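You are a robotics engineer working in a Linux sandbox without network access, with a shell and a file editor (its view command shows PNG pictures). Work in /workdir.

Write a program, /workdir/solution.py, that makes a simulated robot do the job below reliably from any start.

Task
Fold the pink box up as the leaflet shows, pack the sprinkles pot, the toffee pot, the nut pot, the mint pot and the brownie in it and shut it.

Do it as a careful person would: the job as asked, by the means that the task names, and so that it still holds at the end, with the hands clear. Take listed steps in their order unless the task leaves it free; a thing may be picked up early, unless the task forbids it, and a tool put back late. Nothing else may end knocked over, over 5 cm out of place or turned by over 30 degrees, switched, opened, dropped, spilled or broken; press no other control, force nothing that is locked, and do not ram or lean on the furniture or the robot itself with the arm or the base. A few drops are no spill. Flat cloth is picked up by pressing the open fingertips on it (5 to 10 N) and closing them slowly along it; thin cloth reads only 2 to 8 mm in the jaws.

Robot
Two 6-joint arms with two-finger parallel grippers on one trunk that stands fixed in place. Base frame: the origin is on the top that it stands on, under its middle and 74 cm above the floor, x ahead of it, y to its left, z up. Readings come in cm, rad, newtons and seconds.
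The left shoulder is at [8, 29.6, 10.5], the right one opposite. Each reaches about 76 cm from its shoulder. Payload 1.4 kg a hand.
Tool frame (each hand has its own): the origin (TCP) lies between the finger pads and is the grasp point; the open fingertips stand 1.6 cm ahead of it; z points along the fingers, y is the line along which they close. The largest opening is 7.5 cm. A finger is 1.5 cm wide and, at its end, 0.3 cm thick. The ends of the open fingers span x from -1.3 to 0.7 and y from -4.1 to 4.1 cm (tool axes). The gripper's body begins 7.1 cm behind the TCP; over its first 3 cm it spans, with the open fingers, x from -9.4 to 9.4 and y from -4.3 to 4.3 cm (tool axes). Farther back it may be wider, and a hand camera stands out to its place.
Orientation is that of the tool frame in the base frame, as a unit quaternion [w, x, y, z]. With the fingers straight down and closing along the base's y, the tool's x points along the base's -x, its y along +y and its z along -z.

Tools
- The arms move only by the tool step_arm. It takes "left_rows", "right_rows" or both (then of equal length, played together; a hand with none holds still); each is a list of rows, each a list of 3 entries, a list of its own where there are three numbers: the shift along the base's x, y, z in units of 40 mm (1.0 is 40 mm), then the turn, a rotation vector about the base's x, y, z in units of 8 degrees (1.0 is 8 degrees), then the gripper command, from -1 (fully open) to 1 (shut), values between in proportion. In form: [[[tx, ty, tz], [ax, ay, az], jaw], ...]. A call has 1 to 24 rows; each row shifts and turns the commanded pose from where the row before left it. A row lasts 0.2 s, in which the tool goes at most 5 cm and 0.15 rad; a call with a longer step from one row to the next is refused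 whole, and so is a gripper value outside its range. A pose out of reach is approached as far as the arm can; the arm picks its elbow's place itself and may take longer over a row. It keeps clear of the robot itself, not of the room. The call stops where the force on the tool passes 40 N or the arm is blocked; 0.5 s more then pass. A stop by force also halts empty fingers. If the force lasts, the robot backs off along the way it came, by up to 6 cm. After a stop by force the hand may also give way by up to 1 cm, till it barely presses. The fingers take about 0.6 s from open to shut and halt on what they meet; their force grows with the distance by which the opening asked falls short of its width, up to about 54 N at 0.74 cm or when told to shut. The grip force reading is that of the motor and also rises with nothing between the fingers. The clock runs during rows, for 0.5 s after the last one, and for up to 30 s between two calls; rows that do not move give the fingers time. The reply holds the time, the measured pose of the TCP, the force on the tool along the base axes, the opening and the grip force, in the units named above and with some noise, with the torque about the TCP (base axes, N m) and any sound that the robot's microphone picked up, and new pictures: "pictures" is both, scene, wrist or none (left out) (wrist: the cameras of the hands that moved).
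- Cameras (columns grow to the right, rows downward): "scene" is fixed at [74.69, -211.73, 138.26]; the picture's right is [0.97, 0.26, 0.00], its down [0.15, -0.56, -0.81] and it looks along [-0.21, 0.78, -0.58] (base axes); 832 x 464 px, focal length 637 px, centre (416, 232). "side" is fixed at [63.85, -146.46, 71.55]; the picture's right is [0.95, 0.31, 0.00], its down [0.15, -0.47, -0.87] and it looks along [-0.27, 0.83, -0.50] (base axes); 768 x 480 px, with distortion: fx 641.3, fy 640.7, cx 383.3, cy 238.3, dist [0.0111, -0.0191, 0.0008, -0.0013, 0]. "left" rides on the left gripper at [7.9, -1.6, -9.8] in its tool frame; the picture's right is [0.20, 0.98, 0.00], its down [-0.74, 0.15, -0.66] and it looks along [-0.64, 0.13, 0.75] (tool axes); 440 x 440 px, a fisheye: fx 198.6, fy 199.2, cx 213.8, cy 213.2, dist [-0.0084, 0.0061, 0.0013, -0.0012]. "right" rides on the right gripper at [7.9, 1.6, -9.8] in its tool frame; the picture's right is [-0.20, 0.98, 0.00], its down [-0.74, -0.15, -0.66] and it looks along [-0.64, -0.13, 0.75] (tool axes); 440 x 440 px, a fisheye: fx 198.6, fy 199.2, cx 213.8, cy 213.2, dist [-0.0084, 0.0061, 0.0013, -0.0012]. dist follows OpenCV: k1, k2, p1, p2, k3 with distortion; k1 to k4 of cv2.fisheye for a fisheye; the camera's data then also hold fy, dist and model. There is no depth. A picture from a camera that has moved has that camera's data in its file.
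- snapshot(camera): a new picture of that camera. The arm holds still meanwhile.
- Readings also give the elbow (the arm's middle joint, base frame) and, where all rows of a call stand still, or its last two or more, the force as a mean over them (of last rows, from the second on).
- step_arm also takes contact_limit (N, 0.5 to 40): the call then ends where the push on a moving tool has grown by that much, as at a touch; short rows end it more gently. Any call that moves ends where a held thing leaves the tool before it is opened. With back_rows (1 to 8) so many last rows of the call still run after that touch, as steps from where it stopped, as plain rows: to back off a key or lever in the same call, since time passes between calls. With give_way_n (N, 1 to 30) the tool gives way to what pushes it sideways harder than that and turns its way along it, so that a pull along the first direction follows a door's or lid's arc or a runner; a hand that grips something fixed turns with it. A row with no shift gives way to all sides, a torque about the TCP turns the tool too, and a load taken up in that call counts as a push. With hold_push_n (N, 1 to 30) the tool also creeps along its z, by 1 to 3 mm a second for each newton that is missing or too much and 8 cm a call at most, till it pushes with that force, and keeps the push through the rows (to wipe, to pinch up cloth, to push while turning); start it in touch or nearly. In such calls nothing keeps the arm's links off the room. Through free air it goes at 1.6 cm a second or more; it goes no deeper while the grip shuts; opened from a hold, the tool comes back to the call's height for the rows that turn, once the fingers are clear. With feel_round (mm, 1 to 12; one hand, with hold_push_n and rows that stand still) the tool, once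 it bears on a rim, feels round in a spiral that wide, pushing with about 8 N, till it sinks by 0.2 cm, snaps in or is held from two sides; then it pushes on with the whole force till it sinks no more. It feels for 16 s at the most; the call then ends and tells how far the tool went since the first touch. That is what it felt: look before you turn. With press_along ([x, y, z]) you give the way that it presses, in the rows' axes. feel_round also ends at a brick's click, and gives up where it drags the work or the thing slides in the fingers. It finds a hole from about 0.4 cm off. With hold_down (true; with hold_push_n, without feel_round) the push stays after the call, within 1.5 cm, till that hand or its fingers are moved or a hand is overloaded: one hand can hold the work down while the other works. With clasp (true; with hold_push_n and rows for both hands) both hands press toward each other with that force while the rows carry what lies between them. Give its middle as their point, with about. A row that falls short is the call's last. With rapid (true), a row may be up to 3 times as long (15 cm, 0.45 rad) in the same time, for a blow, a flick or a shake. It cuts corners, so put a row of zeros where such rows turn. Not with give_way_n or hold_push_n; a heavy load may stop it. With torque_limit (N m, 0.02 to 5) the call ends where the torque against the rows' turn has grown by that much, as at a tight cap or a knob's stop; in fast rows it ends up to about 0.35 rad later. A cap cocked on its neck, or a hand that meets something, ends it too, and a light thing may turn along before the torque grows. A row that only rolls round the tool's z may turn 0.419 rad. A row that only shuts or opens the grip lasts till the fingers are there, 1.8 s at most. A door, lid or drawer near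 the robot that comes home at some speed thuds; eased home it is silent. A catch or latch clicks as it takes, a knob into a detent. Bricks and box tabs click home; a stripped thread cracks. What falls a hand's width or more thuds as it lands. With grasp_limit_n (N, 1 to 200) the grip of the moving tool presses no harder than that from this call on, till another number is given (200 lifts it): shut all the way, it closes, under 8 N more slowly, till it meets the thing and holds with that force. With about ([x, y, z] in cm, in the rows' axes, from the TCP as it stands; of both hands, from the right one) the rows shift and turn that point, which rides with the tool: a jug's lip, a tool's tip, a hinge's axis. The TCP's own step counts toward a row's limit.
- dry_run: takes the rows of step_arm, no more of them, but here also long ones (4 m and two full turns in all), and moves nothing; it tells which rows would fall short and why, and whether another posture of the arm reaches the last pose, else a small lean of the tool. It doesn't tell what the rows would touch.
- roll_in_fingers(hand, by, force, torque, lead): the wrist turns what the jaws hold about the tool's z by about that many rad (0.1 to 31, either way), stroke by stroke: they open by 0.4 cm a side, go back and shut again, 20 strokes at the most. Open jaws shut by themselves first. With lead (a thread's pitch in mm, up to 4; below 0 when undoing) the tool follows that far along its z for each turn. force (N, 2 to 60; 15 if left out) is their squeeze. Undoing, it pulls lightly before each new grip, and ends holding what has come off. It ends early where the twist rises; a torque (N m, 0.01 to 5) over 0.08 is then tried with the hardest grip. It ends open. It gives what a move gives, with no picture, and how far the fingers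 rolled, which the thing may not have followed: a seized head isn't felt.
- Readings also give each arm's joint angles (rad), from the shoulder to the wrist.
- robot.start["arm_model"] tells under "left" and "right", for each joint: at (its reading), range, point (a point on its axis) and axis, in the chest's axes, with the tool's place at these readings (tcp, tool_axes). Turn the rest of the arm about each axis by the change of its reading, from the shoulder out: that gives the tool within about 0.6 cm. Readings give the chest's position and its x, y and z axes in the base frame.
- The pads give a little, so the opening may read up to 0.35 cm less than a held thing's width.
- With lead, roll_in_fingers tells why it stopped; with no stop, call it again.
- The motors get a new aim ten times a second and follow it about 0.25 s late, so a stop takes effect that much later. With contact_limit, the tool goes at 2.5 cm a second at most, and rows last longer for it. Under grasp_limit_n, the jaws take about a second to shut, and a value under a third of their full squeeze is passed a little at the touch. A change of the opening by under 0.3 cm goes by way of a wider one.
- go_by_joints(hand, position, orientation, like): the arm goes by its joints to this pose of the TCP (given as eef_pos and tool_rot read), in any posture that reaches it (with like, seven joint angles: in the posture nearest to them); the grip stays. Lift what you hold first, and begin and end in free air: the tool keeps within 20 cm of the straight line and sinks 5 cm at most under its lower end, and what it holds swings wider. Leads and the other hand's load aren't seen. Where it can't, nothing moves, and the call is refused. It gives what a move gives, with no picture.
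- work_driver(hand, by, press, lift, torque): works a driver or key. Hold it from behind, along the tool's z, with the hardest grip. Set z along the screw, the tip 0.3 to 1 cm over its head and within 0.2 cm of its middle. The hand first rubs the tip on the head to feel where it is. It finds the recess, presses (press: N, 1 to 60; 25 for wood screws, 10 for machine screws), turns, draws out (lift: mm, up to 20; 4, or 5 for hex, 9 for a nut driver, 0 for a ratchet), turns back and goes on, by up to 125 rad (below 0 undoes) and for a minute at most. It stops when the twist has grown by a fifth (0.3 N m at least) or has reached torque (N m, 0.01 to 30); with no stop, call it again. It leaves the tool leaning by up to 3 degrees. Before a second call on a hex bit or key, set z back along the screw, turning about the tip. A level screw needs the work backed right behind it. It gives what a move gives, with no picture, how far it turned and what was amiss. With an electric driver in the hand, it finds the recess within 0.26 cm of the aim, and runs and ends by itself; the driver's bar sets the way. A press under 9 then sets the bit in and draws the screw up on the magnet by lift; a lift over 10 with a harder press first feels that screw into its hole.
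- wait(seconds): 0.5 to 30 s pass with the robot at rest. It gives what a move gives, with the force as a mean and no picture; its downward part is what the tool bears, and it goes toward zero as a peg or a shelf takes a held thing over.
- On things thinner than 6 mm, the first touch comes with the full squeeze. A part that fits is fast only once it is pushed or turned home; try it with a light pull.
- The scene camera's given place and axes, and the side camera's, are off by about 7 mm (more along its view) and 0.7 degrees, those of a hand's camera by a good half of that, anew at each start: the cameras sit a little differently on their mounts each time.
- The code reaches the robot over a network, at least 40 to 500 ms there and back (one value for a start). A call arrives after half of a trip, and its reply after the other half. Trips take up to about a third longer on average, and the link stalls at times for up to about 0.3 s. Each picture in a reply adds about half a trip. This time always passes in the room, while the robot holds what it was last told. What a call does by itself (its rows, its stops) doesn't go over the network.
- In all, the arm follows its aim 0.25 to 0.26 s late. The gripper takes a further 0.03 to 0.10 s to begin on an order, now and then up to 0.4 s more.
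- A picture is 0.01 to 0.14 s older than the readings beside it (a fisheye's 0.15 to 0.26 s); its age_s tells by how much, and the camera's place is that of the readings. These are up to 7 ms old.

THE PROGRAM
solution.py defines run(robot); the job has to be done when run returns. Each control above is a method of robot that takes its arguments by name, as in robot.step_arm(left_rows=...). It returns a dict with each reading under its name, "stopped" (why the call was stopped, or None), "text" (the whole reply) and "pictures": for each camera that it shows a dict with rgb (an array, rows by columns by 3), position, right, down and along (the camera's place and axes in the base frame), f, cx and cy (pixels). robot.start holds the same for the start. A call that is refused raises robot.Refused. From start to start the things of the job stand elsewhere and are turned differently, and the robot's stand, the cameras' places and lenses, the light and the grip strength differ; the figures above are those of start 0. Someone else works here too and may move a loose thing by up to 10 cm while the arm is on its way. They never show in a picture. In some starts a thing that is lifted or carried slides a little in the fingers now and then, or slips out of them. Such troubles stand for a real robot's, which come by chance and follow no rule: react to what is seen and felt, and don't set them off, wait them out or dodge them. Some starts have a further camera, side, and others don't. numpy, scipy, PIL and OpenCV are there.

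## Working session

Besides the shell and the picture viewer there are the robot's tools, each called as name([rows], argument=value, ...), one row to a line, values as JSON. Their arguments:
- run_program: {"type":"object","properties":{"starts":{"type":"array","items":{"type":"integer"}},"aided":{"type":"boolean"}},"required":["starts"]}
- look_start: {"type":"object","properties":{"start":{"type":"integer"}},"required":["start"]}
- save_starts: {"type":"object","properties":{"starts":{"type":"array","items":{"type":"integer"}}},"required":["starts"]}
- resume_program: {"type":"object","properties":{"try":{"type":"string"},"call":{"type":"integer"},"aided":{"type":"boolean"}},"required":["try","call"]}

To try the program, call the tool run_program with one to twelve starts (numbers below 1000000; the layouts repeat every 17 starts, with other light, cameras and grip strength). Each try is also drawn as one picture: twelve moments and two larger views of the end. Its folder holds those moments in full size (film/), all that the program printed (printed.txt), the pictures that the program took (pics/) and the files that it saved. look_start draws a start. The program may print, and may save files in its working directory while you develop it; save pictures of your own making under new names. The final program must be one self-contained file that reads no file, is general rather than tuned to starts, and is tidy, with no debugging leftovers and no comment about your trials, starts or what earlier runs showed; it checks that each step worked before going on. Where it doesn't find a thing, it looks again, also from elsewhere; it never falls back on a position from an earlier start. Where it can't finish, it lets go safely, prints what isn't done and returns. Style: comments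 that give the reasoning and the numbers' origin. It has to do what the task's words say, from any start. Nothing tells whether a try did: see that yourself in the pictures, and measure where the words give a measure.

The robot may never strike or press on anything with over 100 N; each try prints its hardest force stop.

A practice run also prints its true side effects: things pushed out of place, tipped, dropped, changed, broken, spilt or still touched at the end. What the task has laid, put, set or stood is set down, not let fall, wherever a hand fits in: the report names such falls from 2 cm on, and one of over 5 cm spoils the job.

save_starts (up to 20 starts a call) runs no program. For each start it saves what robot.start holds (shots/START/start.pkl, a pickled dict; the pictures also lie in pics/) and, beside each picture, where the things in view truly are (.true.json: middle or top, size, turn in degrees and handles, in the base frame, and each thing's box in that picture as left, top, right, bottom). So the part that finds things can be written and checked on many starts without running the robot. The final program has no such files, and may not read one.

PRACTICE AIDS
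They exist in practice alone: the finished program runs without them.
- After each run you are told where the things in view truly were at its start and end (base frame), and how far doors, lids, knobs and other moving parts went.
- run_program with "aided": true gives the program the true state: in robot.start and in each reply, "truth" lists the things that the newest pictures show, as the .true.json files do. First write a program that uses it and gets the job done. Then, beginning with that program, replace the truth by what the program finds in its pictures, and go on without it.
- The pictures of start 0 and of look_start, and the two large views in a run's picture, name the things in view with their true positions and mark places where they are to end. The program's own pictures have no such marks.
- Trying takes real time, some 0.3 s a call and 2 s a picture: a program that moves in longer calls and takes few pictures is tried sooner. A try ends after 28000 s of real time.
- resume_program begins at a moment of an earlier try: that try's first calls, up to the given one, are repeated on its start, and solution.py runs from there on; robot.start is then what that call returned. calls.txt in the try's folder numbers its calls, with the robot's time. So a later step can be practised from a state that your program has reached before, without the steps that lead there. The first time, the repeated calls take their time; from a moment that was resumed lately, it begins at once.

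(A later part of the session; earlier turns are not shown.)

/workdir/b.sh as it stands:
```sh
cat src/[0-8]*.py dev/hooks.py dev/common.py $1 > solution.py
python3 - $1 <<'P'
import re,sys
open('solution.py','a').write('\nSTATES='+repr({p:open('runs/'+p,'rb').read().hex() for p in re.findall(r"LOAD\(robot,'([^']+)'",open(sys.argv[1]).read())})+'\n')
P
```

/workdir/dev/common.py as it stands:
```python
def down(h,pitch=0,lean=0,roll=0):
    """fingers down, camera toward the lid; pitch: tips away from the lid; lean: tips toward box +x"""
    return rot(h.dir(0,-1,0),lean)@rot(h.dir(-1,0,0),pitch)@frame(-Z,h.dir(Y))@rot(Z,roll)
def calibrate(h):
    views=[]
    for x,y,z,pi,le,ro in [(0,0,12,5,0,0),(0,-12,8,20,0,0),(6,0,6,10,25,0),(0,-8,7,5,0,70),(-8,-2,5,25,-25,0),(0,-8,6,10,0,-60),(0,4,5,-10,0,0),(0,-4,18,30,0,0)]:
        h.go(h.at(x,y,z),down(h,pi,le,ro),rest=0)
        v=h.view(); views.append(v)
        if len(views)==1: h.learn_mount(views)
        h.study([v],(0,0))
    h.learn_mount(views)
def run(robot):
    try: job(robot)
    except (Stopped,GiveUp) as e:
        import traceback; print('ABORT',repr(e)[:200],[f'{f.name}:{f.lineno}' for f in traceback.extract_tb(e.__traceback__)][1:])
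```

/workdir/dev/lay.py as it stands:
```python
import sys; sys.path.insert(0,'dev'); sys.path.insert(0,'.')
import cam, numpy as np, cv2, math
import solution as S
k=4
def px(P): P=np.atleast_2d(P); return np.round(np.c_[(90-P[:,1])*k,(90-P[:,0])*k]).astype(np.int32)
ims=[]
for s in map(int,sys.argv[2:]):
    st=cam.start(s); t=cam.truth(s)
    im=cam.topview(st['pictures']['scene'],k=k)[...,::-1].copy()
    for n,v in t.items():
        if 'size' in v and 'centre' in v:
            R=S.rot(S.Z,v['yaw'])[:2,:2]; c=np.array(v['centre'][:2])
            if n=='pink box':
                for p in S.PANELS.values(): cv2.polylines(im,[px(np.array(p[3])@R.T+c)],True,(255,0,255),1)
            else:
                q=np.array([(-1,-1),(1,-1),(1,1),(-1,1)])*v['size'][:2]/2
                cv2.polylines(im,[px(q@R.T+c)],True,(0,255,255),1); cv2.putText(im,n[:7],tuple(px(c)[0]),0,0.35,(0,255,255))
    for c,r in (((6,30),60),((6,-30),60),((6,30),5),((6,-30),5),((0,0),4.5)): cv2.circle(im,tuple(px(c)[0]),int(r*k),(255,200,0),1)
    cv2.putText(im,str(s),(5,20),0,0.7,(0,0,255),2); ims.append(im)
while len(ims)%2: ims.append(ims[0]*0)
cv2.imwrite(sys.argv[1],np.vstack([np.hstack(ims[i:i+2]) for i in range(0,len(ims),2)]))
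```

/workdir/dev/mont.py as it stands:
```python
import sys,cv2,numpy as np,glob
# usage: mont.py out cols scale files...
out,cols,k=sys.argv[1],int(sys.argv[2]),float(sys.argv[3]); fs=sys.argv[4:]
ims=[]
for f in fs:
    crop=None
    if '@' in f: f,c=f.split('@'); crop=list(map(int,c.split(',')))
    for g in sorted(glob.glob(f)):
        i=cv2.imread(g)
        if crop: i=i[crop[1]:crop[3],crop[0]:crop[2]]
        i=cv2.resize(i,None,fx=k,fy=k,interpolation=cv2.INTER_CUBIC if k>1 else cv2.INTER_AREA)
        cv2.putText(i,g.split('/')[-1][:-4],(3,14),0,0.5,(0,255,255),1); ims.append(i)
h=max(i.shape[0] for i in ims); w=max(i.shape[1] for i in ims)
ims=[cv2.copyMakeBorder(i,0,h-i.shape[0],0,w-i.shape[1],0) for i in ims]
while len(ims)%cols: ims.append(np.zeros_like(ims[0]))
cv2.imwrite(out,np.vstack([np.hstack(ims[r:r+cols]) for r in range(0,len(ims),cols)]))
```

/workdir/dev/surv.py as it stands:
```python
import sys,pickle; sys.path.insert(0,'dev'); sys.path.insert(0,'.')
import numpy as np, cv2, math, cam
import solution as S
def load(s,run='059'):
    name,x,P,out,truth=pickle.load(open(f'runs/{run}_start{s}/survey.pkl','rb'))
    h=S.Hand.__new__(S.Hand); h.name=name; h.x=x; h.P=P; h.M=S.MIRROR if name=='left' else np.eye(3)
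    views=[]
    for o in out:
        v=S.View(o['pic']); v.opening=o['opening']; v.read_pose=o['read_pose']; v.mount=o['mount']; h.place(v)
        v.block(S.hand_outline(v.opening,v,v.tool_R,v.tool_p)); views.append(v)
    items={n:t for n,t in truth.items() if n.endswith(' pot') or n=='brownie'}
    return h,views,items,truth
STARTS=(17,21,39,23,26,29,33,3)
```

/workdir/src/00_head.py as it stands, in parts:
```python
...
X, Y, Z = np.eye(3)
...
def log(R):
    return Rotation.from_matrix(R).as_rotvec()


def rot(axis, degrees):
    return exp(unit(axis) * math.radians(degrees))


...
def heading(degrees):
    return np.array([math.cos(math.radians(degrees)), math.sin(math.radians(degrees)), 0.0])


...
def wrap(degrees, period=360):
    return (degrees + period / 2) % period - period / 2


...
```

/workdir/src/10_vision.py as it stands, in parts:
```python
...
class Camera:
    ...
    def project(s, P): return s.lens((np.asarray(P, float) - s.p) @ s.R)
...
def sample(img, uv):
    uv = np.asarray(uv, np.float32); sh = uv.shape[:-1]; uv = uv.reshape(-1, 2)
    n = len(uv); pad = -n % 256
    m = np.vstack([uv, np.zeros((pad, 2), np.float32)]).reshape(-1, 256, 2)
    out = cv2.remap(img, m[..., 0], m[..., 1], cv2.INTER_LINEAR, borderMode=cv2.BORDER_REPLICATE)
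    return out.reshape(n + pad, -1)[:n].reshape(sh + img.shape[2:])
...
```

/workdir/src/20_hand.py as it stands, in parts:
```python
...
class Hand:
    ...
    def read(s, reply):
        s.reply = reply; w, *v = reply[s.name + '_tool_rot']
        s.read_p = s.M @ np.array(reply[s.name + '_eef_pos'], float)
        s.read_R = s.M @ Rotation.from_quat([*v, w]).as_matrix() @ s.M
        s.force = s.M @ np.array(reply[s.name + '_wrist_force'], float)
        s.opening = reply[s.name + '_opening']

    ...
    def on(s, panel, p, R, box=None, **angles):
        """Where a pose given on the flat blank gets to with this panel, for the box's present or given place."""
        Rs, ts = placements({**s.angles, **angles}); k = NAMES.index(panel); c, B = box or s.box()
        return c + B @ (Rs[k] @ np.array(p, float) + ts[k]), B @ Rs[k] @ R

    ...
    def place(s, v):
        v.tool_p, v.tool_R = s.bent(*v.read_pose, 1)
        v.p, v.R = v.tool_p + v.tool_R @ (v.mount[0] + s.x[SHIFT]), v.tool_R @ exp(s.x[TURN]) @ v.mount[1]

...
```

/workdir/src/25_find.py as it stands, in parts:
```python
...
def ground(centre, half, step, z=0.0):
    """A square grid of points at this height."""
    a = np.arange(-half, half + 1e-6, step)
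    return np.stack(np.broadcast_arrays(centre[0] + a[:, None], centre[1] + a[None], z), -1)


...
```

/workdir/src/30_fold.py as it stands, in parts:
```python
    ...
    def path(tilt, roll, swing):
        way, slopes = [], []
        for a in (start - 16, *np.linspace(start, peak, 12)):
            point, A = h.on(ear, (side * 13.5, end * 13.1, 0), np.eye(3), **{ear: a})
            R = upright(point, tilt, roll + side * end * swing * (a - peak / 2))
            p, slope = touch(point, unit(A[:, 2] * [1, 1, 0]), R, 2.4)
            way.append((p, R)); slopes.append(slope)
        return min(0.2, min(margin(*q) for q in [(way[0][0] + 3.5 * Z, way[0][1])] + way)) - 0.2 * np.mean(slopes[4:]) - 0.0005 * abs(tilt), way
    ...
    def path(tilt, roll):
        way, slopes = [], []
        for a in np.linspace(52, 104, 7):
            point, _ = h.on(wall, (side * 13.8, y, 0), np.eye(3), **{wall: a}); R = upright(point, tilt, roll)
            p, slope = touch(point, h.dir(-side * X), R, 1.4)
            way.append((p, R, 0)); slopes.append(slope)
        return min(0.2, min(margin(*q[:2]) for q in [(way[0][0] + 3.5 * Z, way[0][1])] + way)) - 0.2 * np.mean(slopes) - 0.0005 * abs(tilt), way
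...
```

View /tmp/a.png

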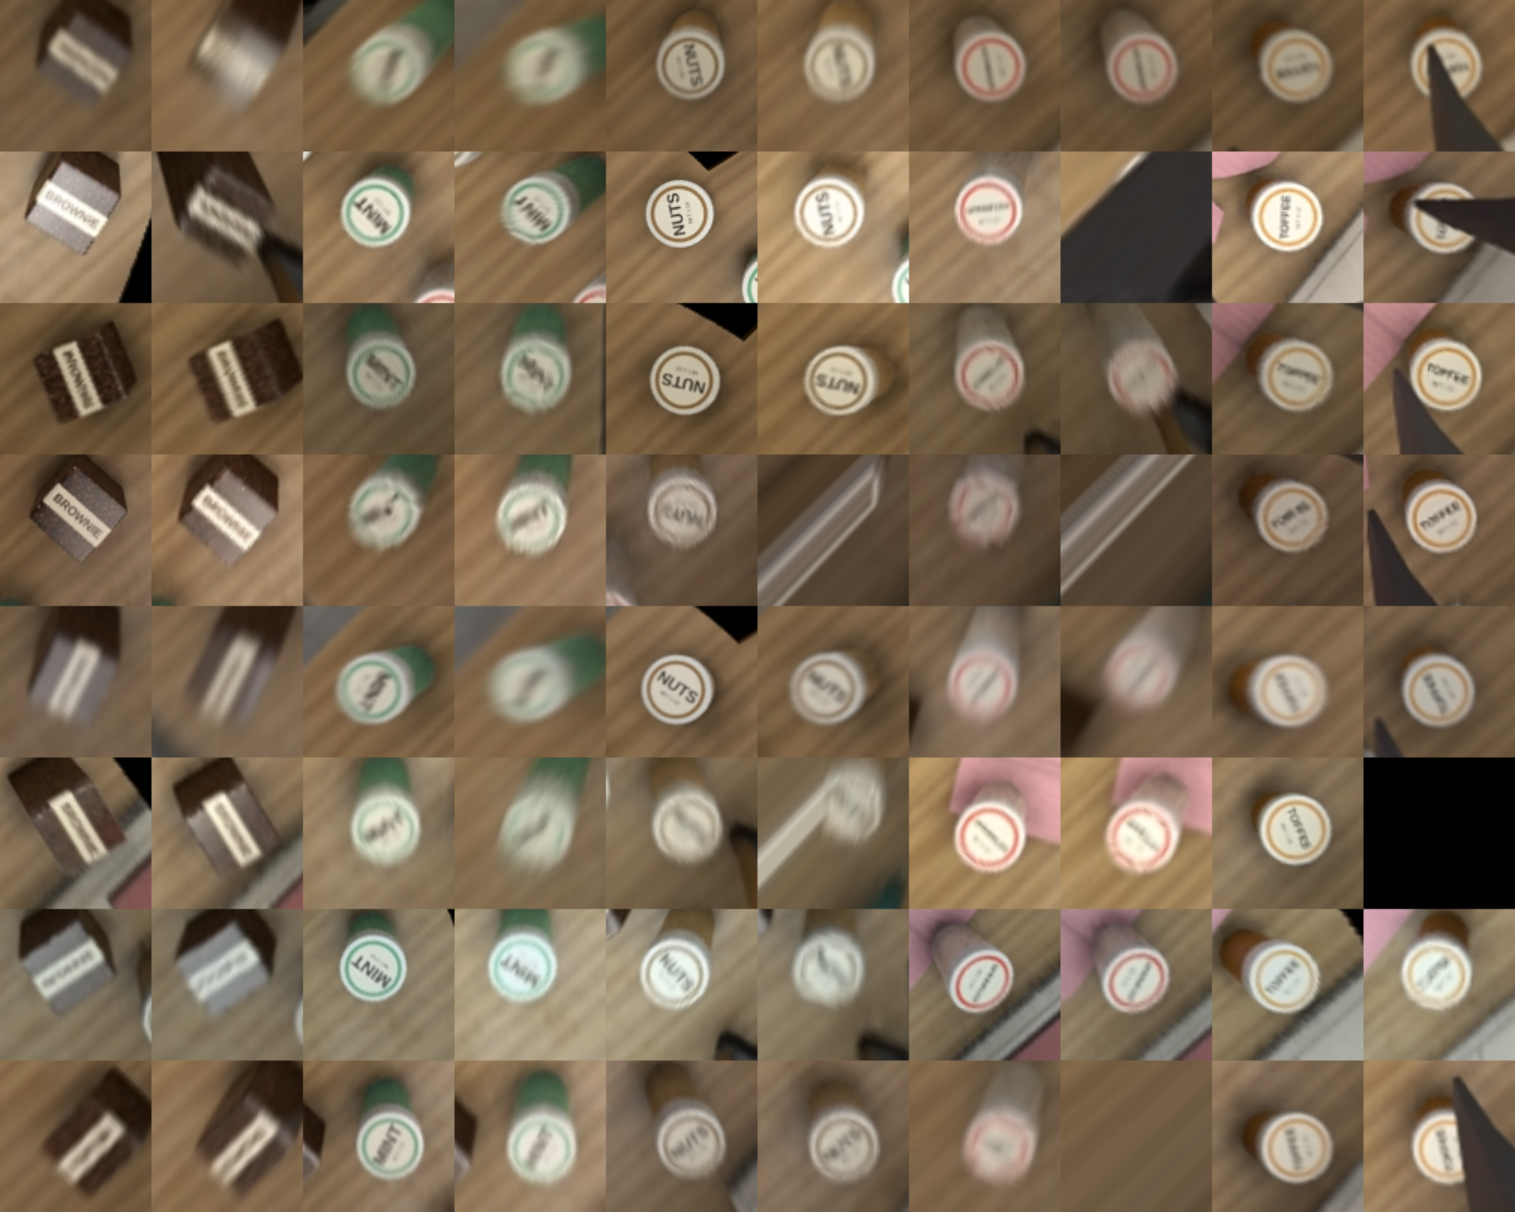

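```bash
cd /workdir; cat > src/27_things.py <<'E'

# ---------------------------------------------------------------- finding the things to pack
HEIGHT, SIZE = {'pot': 2.7, 'brownie': 2.4}, {'pot': 4.6, 'brownie': 5.0}


class Thing:
    def __init__(s, kind, p, turn, score):
        s.kind, s.p, s.turn, s.score = kind, p * [1, 1, 0], turn, score

    def __repr__(s): return f'{s.kind}({s.p[0]:.1f},{s.p[1]:.1f},{s.turn:.0f}|{s.score:.2f})'


def outline(kind):
    """Points on the rim of a thing's white part, with their normals: a pot's round lid, or the 4.7 x 1.7 cm band on the brownie."""
    if kind == 'pot':
        normals = np.array([heading(a) for a in range(0, 360, 20)])
        return 2.3 * normals, normals
    rim = [((u, 0.85 * k, 0), k * Y) for u in (-1.8, -0.6, 0.6, 1.8) for k in (-1, 1)]
    rim += [((2.35 * k, v, 0), k * X) for v in (-0.3, 0.3) for k in (-1, 1)]
    return np.array([r[0] for r in rim]), np.array([r[1] for r in rim])


def likeness(views, kind, centre, half, step, turns, blur):
    """For each turn, and each place of a grid: how much of that rim is whiter within than without (1: all of it)."""
    pad = int(3.2 / step); P = ground(centre, half + pad * step, step, HEIGHT[kind]); n = len(P) - 2 * pad
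    total, weight = np.zeros((2, len(turns), n, n), np.float32); rim, normals = outline(kind)
    for v in views:
        r, g, b = np.moveaxis(np.log(cv2.GaussianBlur(v.rgb.astype(np.float32), (0, 0), 0.6) + 8), 2, 0)
        uv, d = v.project(P), P - v.p
        # Wood is poor in blue, and the card's pink is taken off. Closing over 0.7 cm wipes out the print.
        white = cv2.morphologyEx(sample(b - 2 * np.maximum(r + b - 2 * g - 0.12, 0), uv), cv2.MORPH_CLOSE, np.ones((int(0.35 / step) * 2 + 1,) * 2))
        # A view counts by its pixels per cm, and no more from 5 on.
        sharp = np.clip(v.f[0] * -d[..., 2] / np.sum(d * d, -1) / 5, 0, 1) ** 2
        seen = (sample(v.open, uv) * sharp * (d @ v.R[:, 2] > 0)).astype(np.float32)
        if seen.max() < 0.02: continue
        for k, turn in enumerate(turns):
            for pair in zip(rim - blur * normals, rim + blur * normals):
                a, b = [np.s_[i:i + n, j:j + n] for i, j, _ in pad + np.round(pair @ rot(Z, turn).T / step).astype(int)]
                w = np.minimum(seen[a], seen[b]); total[k] += w * np.tanh((white[a] - white[b]) / 0.25); weight[k] += w
    return total / (weight + 0.04 * len(rim)), P[pad:-pad, pad:-pad]


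def spot(views, kind, centre, half, most=1):
    """The likeliest things of this kind within so many cm of a place."""
    turns = [0] if kind == 'pot' else np.arange(0, 180, 15)
    score, P = likeness(views, kind, centre, half, 0.3, turns, 0.5); found = []
    for _ in range(most):
        k, i, j = np.unravel_index(score.argmax(), score.shape)
        near = np.array([0] if kind == 'pot' else turns[k] + np.arange(-12, 13, 4))
        fine, Q = likeness(views, kind, P[i, j], 0.7, 0.07, near, 0.25); w = np.maximum(fine - fine.max() + 0.03, 0)
        found.append(Thing(kind, np.einsum('kij,ijc->c', w, Q) / w.sum(), w.sum((1, 2)) @ near / w.sum(), score.max()))
        score[:, np.linalg.norm(P - P[i, j], axis=-1) < 4] = 0
    return found
E
sh b.sh dev/e3.py; cat > dev/t13.py <<'E'
from surv import *
import time
for s in STARTS:
    h,views,items,truth=load(s); t0=time.time()
    vs=[views[i] for i in (9,10,11,12,13,15)]
    for kind,most in (('pot',7),('brownie',4)):
        out=[]
        for th in S.spot(vs,kind,(35,-25),45,most):
            n,t=min(items.items(),key=lambda it:np.linalg.norm(np.array(it[1]['centre'][:2])-th.p[:2]))
            d=th.p[:2]-t['centre'][:2]
            out.append(f"{th.score:.2f}:"+(f"{n[:3]}{d.round(1)}"+(f"{S.wrap(th.turn-t['yaw'],90):.0f}" if kind=='brownie' else '') if np.linalg.norm(d)<3.5 else f"X({.707*(th.p[0]-th.p[1]):.0f},{.707*(th.p[0]+th.p[1]):.0f})"))
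        print(s,kind,' '.join(out))
    print('   time',round(time.time()-t0,1))
E
python3 dev/t13.py
```

```text
17 pot 0.97:tof[-0.6  0.6] 0.96:nut[-0.8  0.6] 0.95:min[-0.6  0.9] 0.94:spr[-0.7  0.5] 0.81:bro[-2.  1.] 0.64:X(-4,-7) 0.60:X(21,23)
17 brownie 0.94:bro[-1.   0.4]-1 0.86:X(-7,-2) 0.85:X(-3,-6) 0.75:min[-1.4 -0.6]-36
   time 1.9
21 pot 0.97:nut[-0.9 -0.1] 0.96:min[-1.  -0.2] 0.96:tof[-0.6  0.2] 0.94:spr[-1.  -0.2] 0.79:bro[-2.1 -0.2] 0.67:X(-1,-6) 0.61:X(12,19)
21 brownie 0.87:X(33,22) 0.84:X(-1,-5) 0.82:bro[-0.9 -0.3]-1 0.77:tof[-0.  -0.5]40
   time 2.2
39 pot 0.97:nut[0.1 0.3] 0.97:tof[-0.2  0.6] 0.95:min[-0.4  0.3] 0.84:spr[-0.5  0.2] 0.74:X(22,24) 0.69:X(33,26) 0.66:X(-2,-6)
39 brownie 0.95:bro[0.  0.2]0 0.85:X(-3,-6) 0.82:X(35,24) 0.79:X(-7,-1)
   time 2.0
23 pot 0.97:tof[-0.9  0.3] 0.92:nut[-1.4  0. ] 0.92:min[-1.3  0.3] 0.86:spr[-1.6 -0. ] 0.66:X(-2,-6) 0.63:X(22,24) 0.61:bro[-1.5  0.5]
23 brownie 0.96:bro[-0.9  0.1]1 0.86:X(0,-6) 0.76:X(-7,-3) 0.72:nut[-2.   0.2]9
   time 2.9
26 pot 0.98:nut[ 0.5 -0.4] 0.97:tof[0.6 0.1] 0.95:min[ 0.4 -0.3] 0.90:spr[ 0.1 -0.3] 0.66:bro[-1.1  0.1] 0.62:X(-4,-7) 0.60:X(37,17)
26 brownie 0.85:X(-2,-6) 0.83:bro[-0.3 -0. ]2 0.81:X(-7,-1) 0.79:X(53,18)
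   time 2.3
29 pot 0.95:spr[0.2 0.4] 0.93:tof[-0.4  0.6] 0.91:min[-0.4  0.5] 0.83:nut[-0.6  0.4] 0.79:bro[-1.  -0.2] 0.63:X(-3,-7) 0.60:X(1,-5)
29 brownie 0.89:bro[-0.4  0.4]3 0.86:X(-2,-6) 0.85:X(-7,-1) 0.79:X(-7,4)
   time 2.0
33 pot 0.96:min[-1.1 -0.4] 0.96:spr[-0.4 -0.1] 0.95:tof[-0.6 -0.1] 0.84:nut[-1.1 -0.6] 0.79:bro[-1.7 -0.4] 0.65:X(-2,-6) 0.61:X(-15,2)
33 brownie 0.91:bro[-1.  -0.4]0 0.85:X(-2,-6) 0.80:X(-7,-3) 0.77:X(-0,-3)
   time 1.9
3 pot 0.98:tof[0.8 0.6] 0.95:min[0.6 0.8] 0.90:nut[0.6 0.6] 0.84:spr[0.1 0.9] 0.66:X(-2,-6) 0.63:X(54,25) 0.60:X(1,-4)
3 brownie 0.95:bro[0.6 1.1]2 0.86:X(-1,-6) 0.86:X(-6,-1) 0.78:X(-6,5)
   time 2.1
```

```bash
cd /workdir; cat > src/27_things.py <<'E'

# ---------------------------------------------------------------- finding the things to pack
HEIGHT, SIZE = {'pot': 2.7, 'brownie': 2.4}, {'pot': 4.6, 'brownie': 5.0}


class Thing:
    def __init__(s, kind, p, turn=0.0, score=0.0):
        s.kind, s.p, s.turn, s.score = kind, p * [1, 1, 0], turn, score

    def __repr__(s): return f'{s.kind}({.707*(s.p[0]-s.p[1]):.1f},{.707*(s.p[0]+s.p[1]):.1f},{s.turn:.0f}|{s.score:.2f})'


def outline(kind):
    """Points on the rim of a thing's white part, with their normals: a pot's round lid, or the 4.7 x 1.7 cm band on the brownie."""
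    if kind == 'pot':
        normals = np.array([heading(a) for a in range(0, 360, 20)])
        return 2.3 * normals, normals
    rim = [((u, 0.85 * k, 0), k * Y) for u in (-1.8, -0.6, 0.6, 1.8) for k in (-1, 1)]
    rim += [((2.35 * k, v, 0), k * X) for v in (-0.3, 0.3) for k in (-1, 1)]
    return np.array([r[0] for r in rim]), np.array([r[1] for r in rim])


def likeness(views, kind, centre, half, step, turns, blur):
    """For each turn, and each place of a grid: how much of that rim is whiter within than without (1: all of it)."""
    pad = int(4.5 / step); P = ground(centre, half + pad * step, step, HEIGHT[kind]); n = len(P) - 2 * pad
    total, weight, round_it = np.zeros((3, len(turns), n, n), np.float32); rim, normals = outline(kind)
    def shifted(points): return [np.s_[i:i + n, j:j + n] for i, j, _ in pad + np.round(points / step).astype(int)]
    for v in views:
        uv, d = v.project(P), P - v.p
        # A view counts by its pixels per cm, and no more from 5 on.
        sharp = np.clip(v.f[0] * -d[..., 2] / np.sum(d * d, -1) / 5, 0, 1) ** 2
        seen = (sample(v.open, uv) * sharp * (d @ v.R[:, 2] > 0)).astype(np.float32)
        r, g, b = np.moveaxis(np.log(sample(cv2.GaussianBlur(v.rgb.astype(np.float32), (0, 0), 0.6), uv) + 8), 2, 0)
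        # Wood is poor in blue, and the card's pink is taken off. Closing over 0.7 cm wipes out the print.
        pink = np.maximum(r + b - 2 * g - 0.12, 0)
        white = cv2.morphologyEx(b - 2 * pink, cv2.MORPH_CLOSE, np.ones((int(0.35 / step) * 2 + 1,) * 2))
        # Unlike the leaflet's drawings and the robot's feet, a thing has mostly wood or card round it.
        table = ((r + g - 2 * b > 0.3) | (pink > 0.05)).astype(np.float32)
        ring = sum(table[a] for a in shifted(4.3 * outline('pot')[1])) / 18
        for k, turn in enumerate(turns):
            for pair in zip(rim - blur * normals, rim + blur * normals):
                a, b = shifted(pair @ rot(Z, turn).T); w = np.minimum(seen[a], seen[b])
                total[k] += w * np.tanh((white[a] - white[b]) / 0.2); weight[k] += w; round_it[k] += w * ring
    return total / (weight + 0.04 * len(rim)) * np.minimum(1, 2 * round_it / (weight + 1e-6)), P[pad:-pad, pad:-pad]


def spot(views, centre, half, most, least=0.72):
    """The things within so many cm of a place, the likeliest first; most: how many of each kind there may be."""
    turns = {'pot': np.array([0]), 'brownie': np.arange(0, 180, 15)}; most = dict(most); found = []
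    maps = {kind: likeness(views, kind, centre, half, 0.3, turns[kind], 0.5) for kind in most}
    while any(most.values()):
        kind = max((k for k in most if most[k]), key=lambda k: maps[k][0].max()); score, P = maps[kind]
        if score.max() < least: break
        k, i, j = np.unravel_index(score.argmax(), score.shape)
        near = turns[kind][k] + np.arange(-12, 13, 4 if kind == 'brownie' else 30)
        fine, Q = likeness(views, kind, P[i, j], 0.7, 0.07, near, 0.25); w = np.maximum(fine - fine.max() + 0.03, 0)
        found.append(Thing(kind, np.einsum('kij,ijc->c', w, Q) / w.sum(), w.sum((1, 2)) @ near / w.sum(), score.max())); most[kind] -= 1
        for other, _ in maps.values(): other[:, np.linalg.norm(P - P[i, j], axis=-1) < 4] = 0
    return found
E
sh b.sh dev/e3.py; cat > dev/t13.py <<'E'
from surv import *
import time
for s in STARTS:
    h,views,items,truth=load(s); t0=time.time()
    vs=[views[i] for i in (9,10,11,12,13,15)]
    for most in (dict(pot=5,brownie=3),dict(pot=6),dict(brownie=3)):
        out=[]
        for th in S.spot(vs,(35,-25),45,most,0.3):
            n,t=min(items.items(),key=lambda it:np.linalg.norm(np.array(it[1]['centre'][:2])-th.p[:2]))
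            d=th.p[:2]-t['centre'][:2]
            out.append(f"{th.kind[0]}{th.score:.2f}:"+(f"{n[:3]}" if np.linalg.norm(d)<3.5 else f"X({.707*(th.p[0]-th.p[1]):.0f},{.707*(th.p[0]+th.p[1]):.0f})"))
        print(s,' '.join(out))
E
python3 dev/t13.py
```

```text
17 p0.98:tof p0.97:nut p0.96:min p0.95:spr b0.95:bro b0.88:X(-7,-1) b0.83:X(-0,-3) p0.62:X(22,23)
17 p0.98:tof p0.97:nut p0.96:min p0.95:spr p0.84:bro p0.62:X(22,23)
17 b0.95:bro b0.88:X(-7,-1) b0.83:X(-0,-3)
21 p0.98:nut p0.97:min p0.96:tof p0.96:spr b0.90:X(33,22) b0.84:bro b0.78:X(-0,4) p0.64:X(12,19)
21 p0.98:nut p0.97:min p0.96:tof p0.96:spr p0.81:bro p0.64:X(12,19)
21 b0.90:X(33,22) b0.84:bro b0.79:tof
39 p0.98:nut p0.98:tof p0.95:min b0.95:bro p0.87:spr b0.84:X(35,24) b0.77:X(0,4) p0.76:X(22,24)
39 p0.98:nut p0.98:tof p0.95:min p0.87:spr p0.76:X(22,24) p0.63:X(33,26)
39 b0.95:bro b0.84:X(35,24) b0.77:X(0,4)
23 p0.97:tof b0.97:bro p0.93:min p0.93:nut p0.88:spr b0.73:X(50,22) b0.72:X(-1,4) p0.66:X(22,24)
23 p0.97:tof p0.93:min p0.93:nut p0.88:spr p0.66:X(22,24) p0.65:bro
23 b0.97:bro b0.75:nut b0.73:tof
26 p0.98:nut p0.97:tof p0.96:min p0.93:spr b0.86:bro b0.82:X(53,18) b0.81:X(1,5) p0.62:X(3,-2)
26 p0.98:nut p0.97:tof p0.96:min p0.93:spr p0.69:bro p0.62:X(3,-2)
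26 b0.86:bro b0.82:X(53,18) b0.81:X(1,5)
29 p0.97:spr p0.94:tof p0.93:min b0.91:bro p0.85:nut b0.80:X(0,-3) b0.77:X(1,4) p0.58:X(53,23)
29 p0.97:spr p0.94:tof p0.93:min p0.85:nut p0.83:bro p0.60:X(2,-3)
29 b0.91:bro b0.81:tof b0.80:X(0,-3)
33 p0.97:min p0.97:spr p0.96:tof b0.94:bro p0.85:nut b0.74:X(-0,4) b0.72:X(44,20) p0.60:X(20,22)
33 p0.97:min p0.97:spr p0.96:tof p0.85:nut p0.82:bro p0.60:X(20,22)
33 b0.94:bro b0.78:tof b0.77:spr
3 p0.98:tof p0.97:min b0.95:bro p0.92:nut p0.87:spr b0.80:X(52,24) b0.78:X(1,5) p0.59:X(20,22)
3 p0.98:tof p0.97:min p0.92:nut p0.87:spr p0.66:X(54,25) p0.59:X(20,22)
3 b0.95:bro b0.80:X(52,24) b0.78:X(1,5)
```

```bash
cd /workdir; python3 - <<'E'
s=open('src/27_things.py').read()
old=s[s.index("        # Wood is poor in blue"):s.index("def spot")]
new='''        # Wood is poor in blue, and the card's pink is taken off. Closing over 0.7 cm wipes out the print.
        pink = np.maximum(r + b - 2 * g - 0.12, 0)
        white, red = [cv2.morphologyEx(a, cv2.MORPH_CLOSE, square(0.7)) for a in (b - 2 * pink, r)]
        # Unlike the leaflet's drawings, a thing has mostly wood or card round it, and the brownie has dark sides.
        table = ((r + g - 2 * b > 0.3) | (pink > 0.05)).astype(np.float32)
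        likely = np.minimum(1, sum(table[a] for a in shifted(4.3 * outline('pot')[1])) / 9)
        if kind == 'brownie': likely *= np.minimum(1, red - cv2.erode(red, square(7)))[pad:-pad, pad:-pad]
        for k, turn in enumerate(turns):
            for pair in zip(rim - blur * normals, rim + blur * normals):
                a, b = shifted(pair @ rot(Z, turn).T); w = np.minimum(seen[a], seen[b])
                total[k] += w * likely * np.tanh((white[a] - white[b]) / 0.2); weight[k] += w
    P = P[pad:-pad, pad:-pad]
    off_the_feet = np.min([np.hypot(P[..., 0] - x, P[..., 1] - y) for x, y in ((0, 0), (6, 30), (6, -30))], 0) > 9
    return total / (weight + 0.04 * len(rim)) * off_the_feet, P


'''
s=s.replace(old,new).replace("total, weight, round_it = np.zeros((3,","total, weight = np.zeros((2,")
s=s.replace("    for v in views:\n        uv, d","    def square(cm): return np.ones((int(cm / 2 / step) * 2 + 1,) * 2)\n    for v in views:\n        uv, d")
open('src/27_things.py','w').write(s)
E
sh b.sh dev/e3.py; python3 dev/t13.py | awk 'NR%3==1'
```

```text
17 p0.98:tof p0.97:nut p0.96:min p0.95:spr b0.95:bro p0.62:X(22,23) b0.61:X(26,23) b0.57:X(32,22)
21 p0.98:nut p0.97:min p0.96:tof p0.95:spr b0.88:X(33,22) b0.84:bro p0.64:X(12,19) b0.52:X(27,20)
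39 p0.98:nut p0.98:tof p0.95:min b0.95:bro p0.87:spr b0.84:X(34,24) p0.76:X(22,24) b0.59:X(34,29)
23 p0.97:tof b0.97:bro p0.93:min p0.93:nut p0.88:spr p0.66:X(22,24) b0.60:X(26,23) b0.52:X(-9,4)
26 p0.98:nut p0.97:tof p0.96:min p0.93:spr b0.86:bro b0.70:X(30,16) b0.62:X(54,18) p0.62:X(37,17)
29 p0.97:spr p0.94:tof p0.93:min b0.91:bro p0.85:nut b0.69:X(47,-21) b0.64:X(17,-10) p0.53:X(53,23)
33 p0.97:min p0.97:spr p0.96:tof b0.94:bro p0.85:nut b0.67:X(27,22) p0.60:X(20,22) b0.49:X(-8,4)
3 p0.98:tof p0.97:min b0.95:bro p0.92:nut p0.87:spr b0.73:X(47,-21) b0.64:X(25,22) p0.62:X(54,25)
```

```bash
cd /workdir; python3 dev/lay.py /tmp/a.png 1 3; python3 dev/mont.py /tmp/b.png 2 1 'shots/1/pics/000_s*e.png' 'shots/18/pics/000_s*e.png' 'shots/35/pics/000_s*e.png'; python3 - <<'E'
import sys; sys.path.insert(0,'dev')
import cam
for s in (1,18,35):
    print(s,[(n,v['centre'],v['size'],v['yaw']) for n,v in cam.truth(s).items() if 'size' in v and 'centre' in v and not n.endswith('pot')])
E
```

```text
1 [('pink box', [24.5, 22.6, 0.2], [17.3, 18.3, 0.3], -148.0), ('brownie', [9.2, 69.4, 1.2], [5.0, 5.0, 2.4], 0.0)]
18 [('pink box', [24.5, 22.6, 0.2], [17.3, 18.3, 0.3], -148.0), ('brownie', [9.2, 69.4, 1.2], [5.0, 5.0, 2.4], 0.0)]
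35 [('pink box', [24.5, 22.6, 0.2], [17.3, 18.3, 0.3], -148.0), ('brownie', [9.2, 69.4, 1.2], [5.0, 5.0, 2.4], 0.0)]
```

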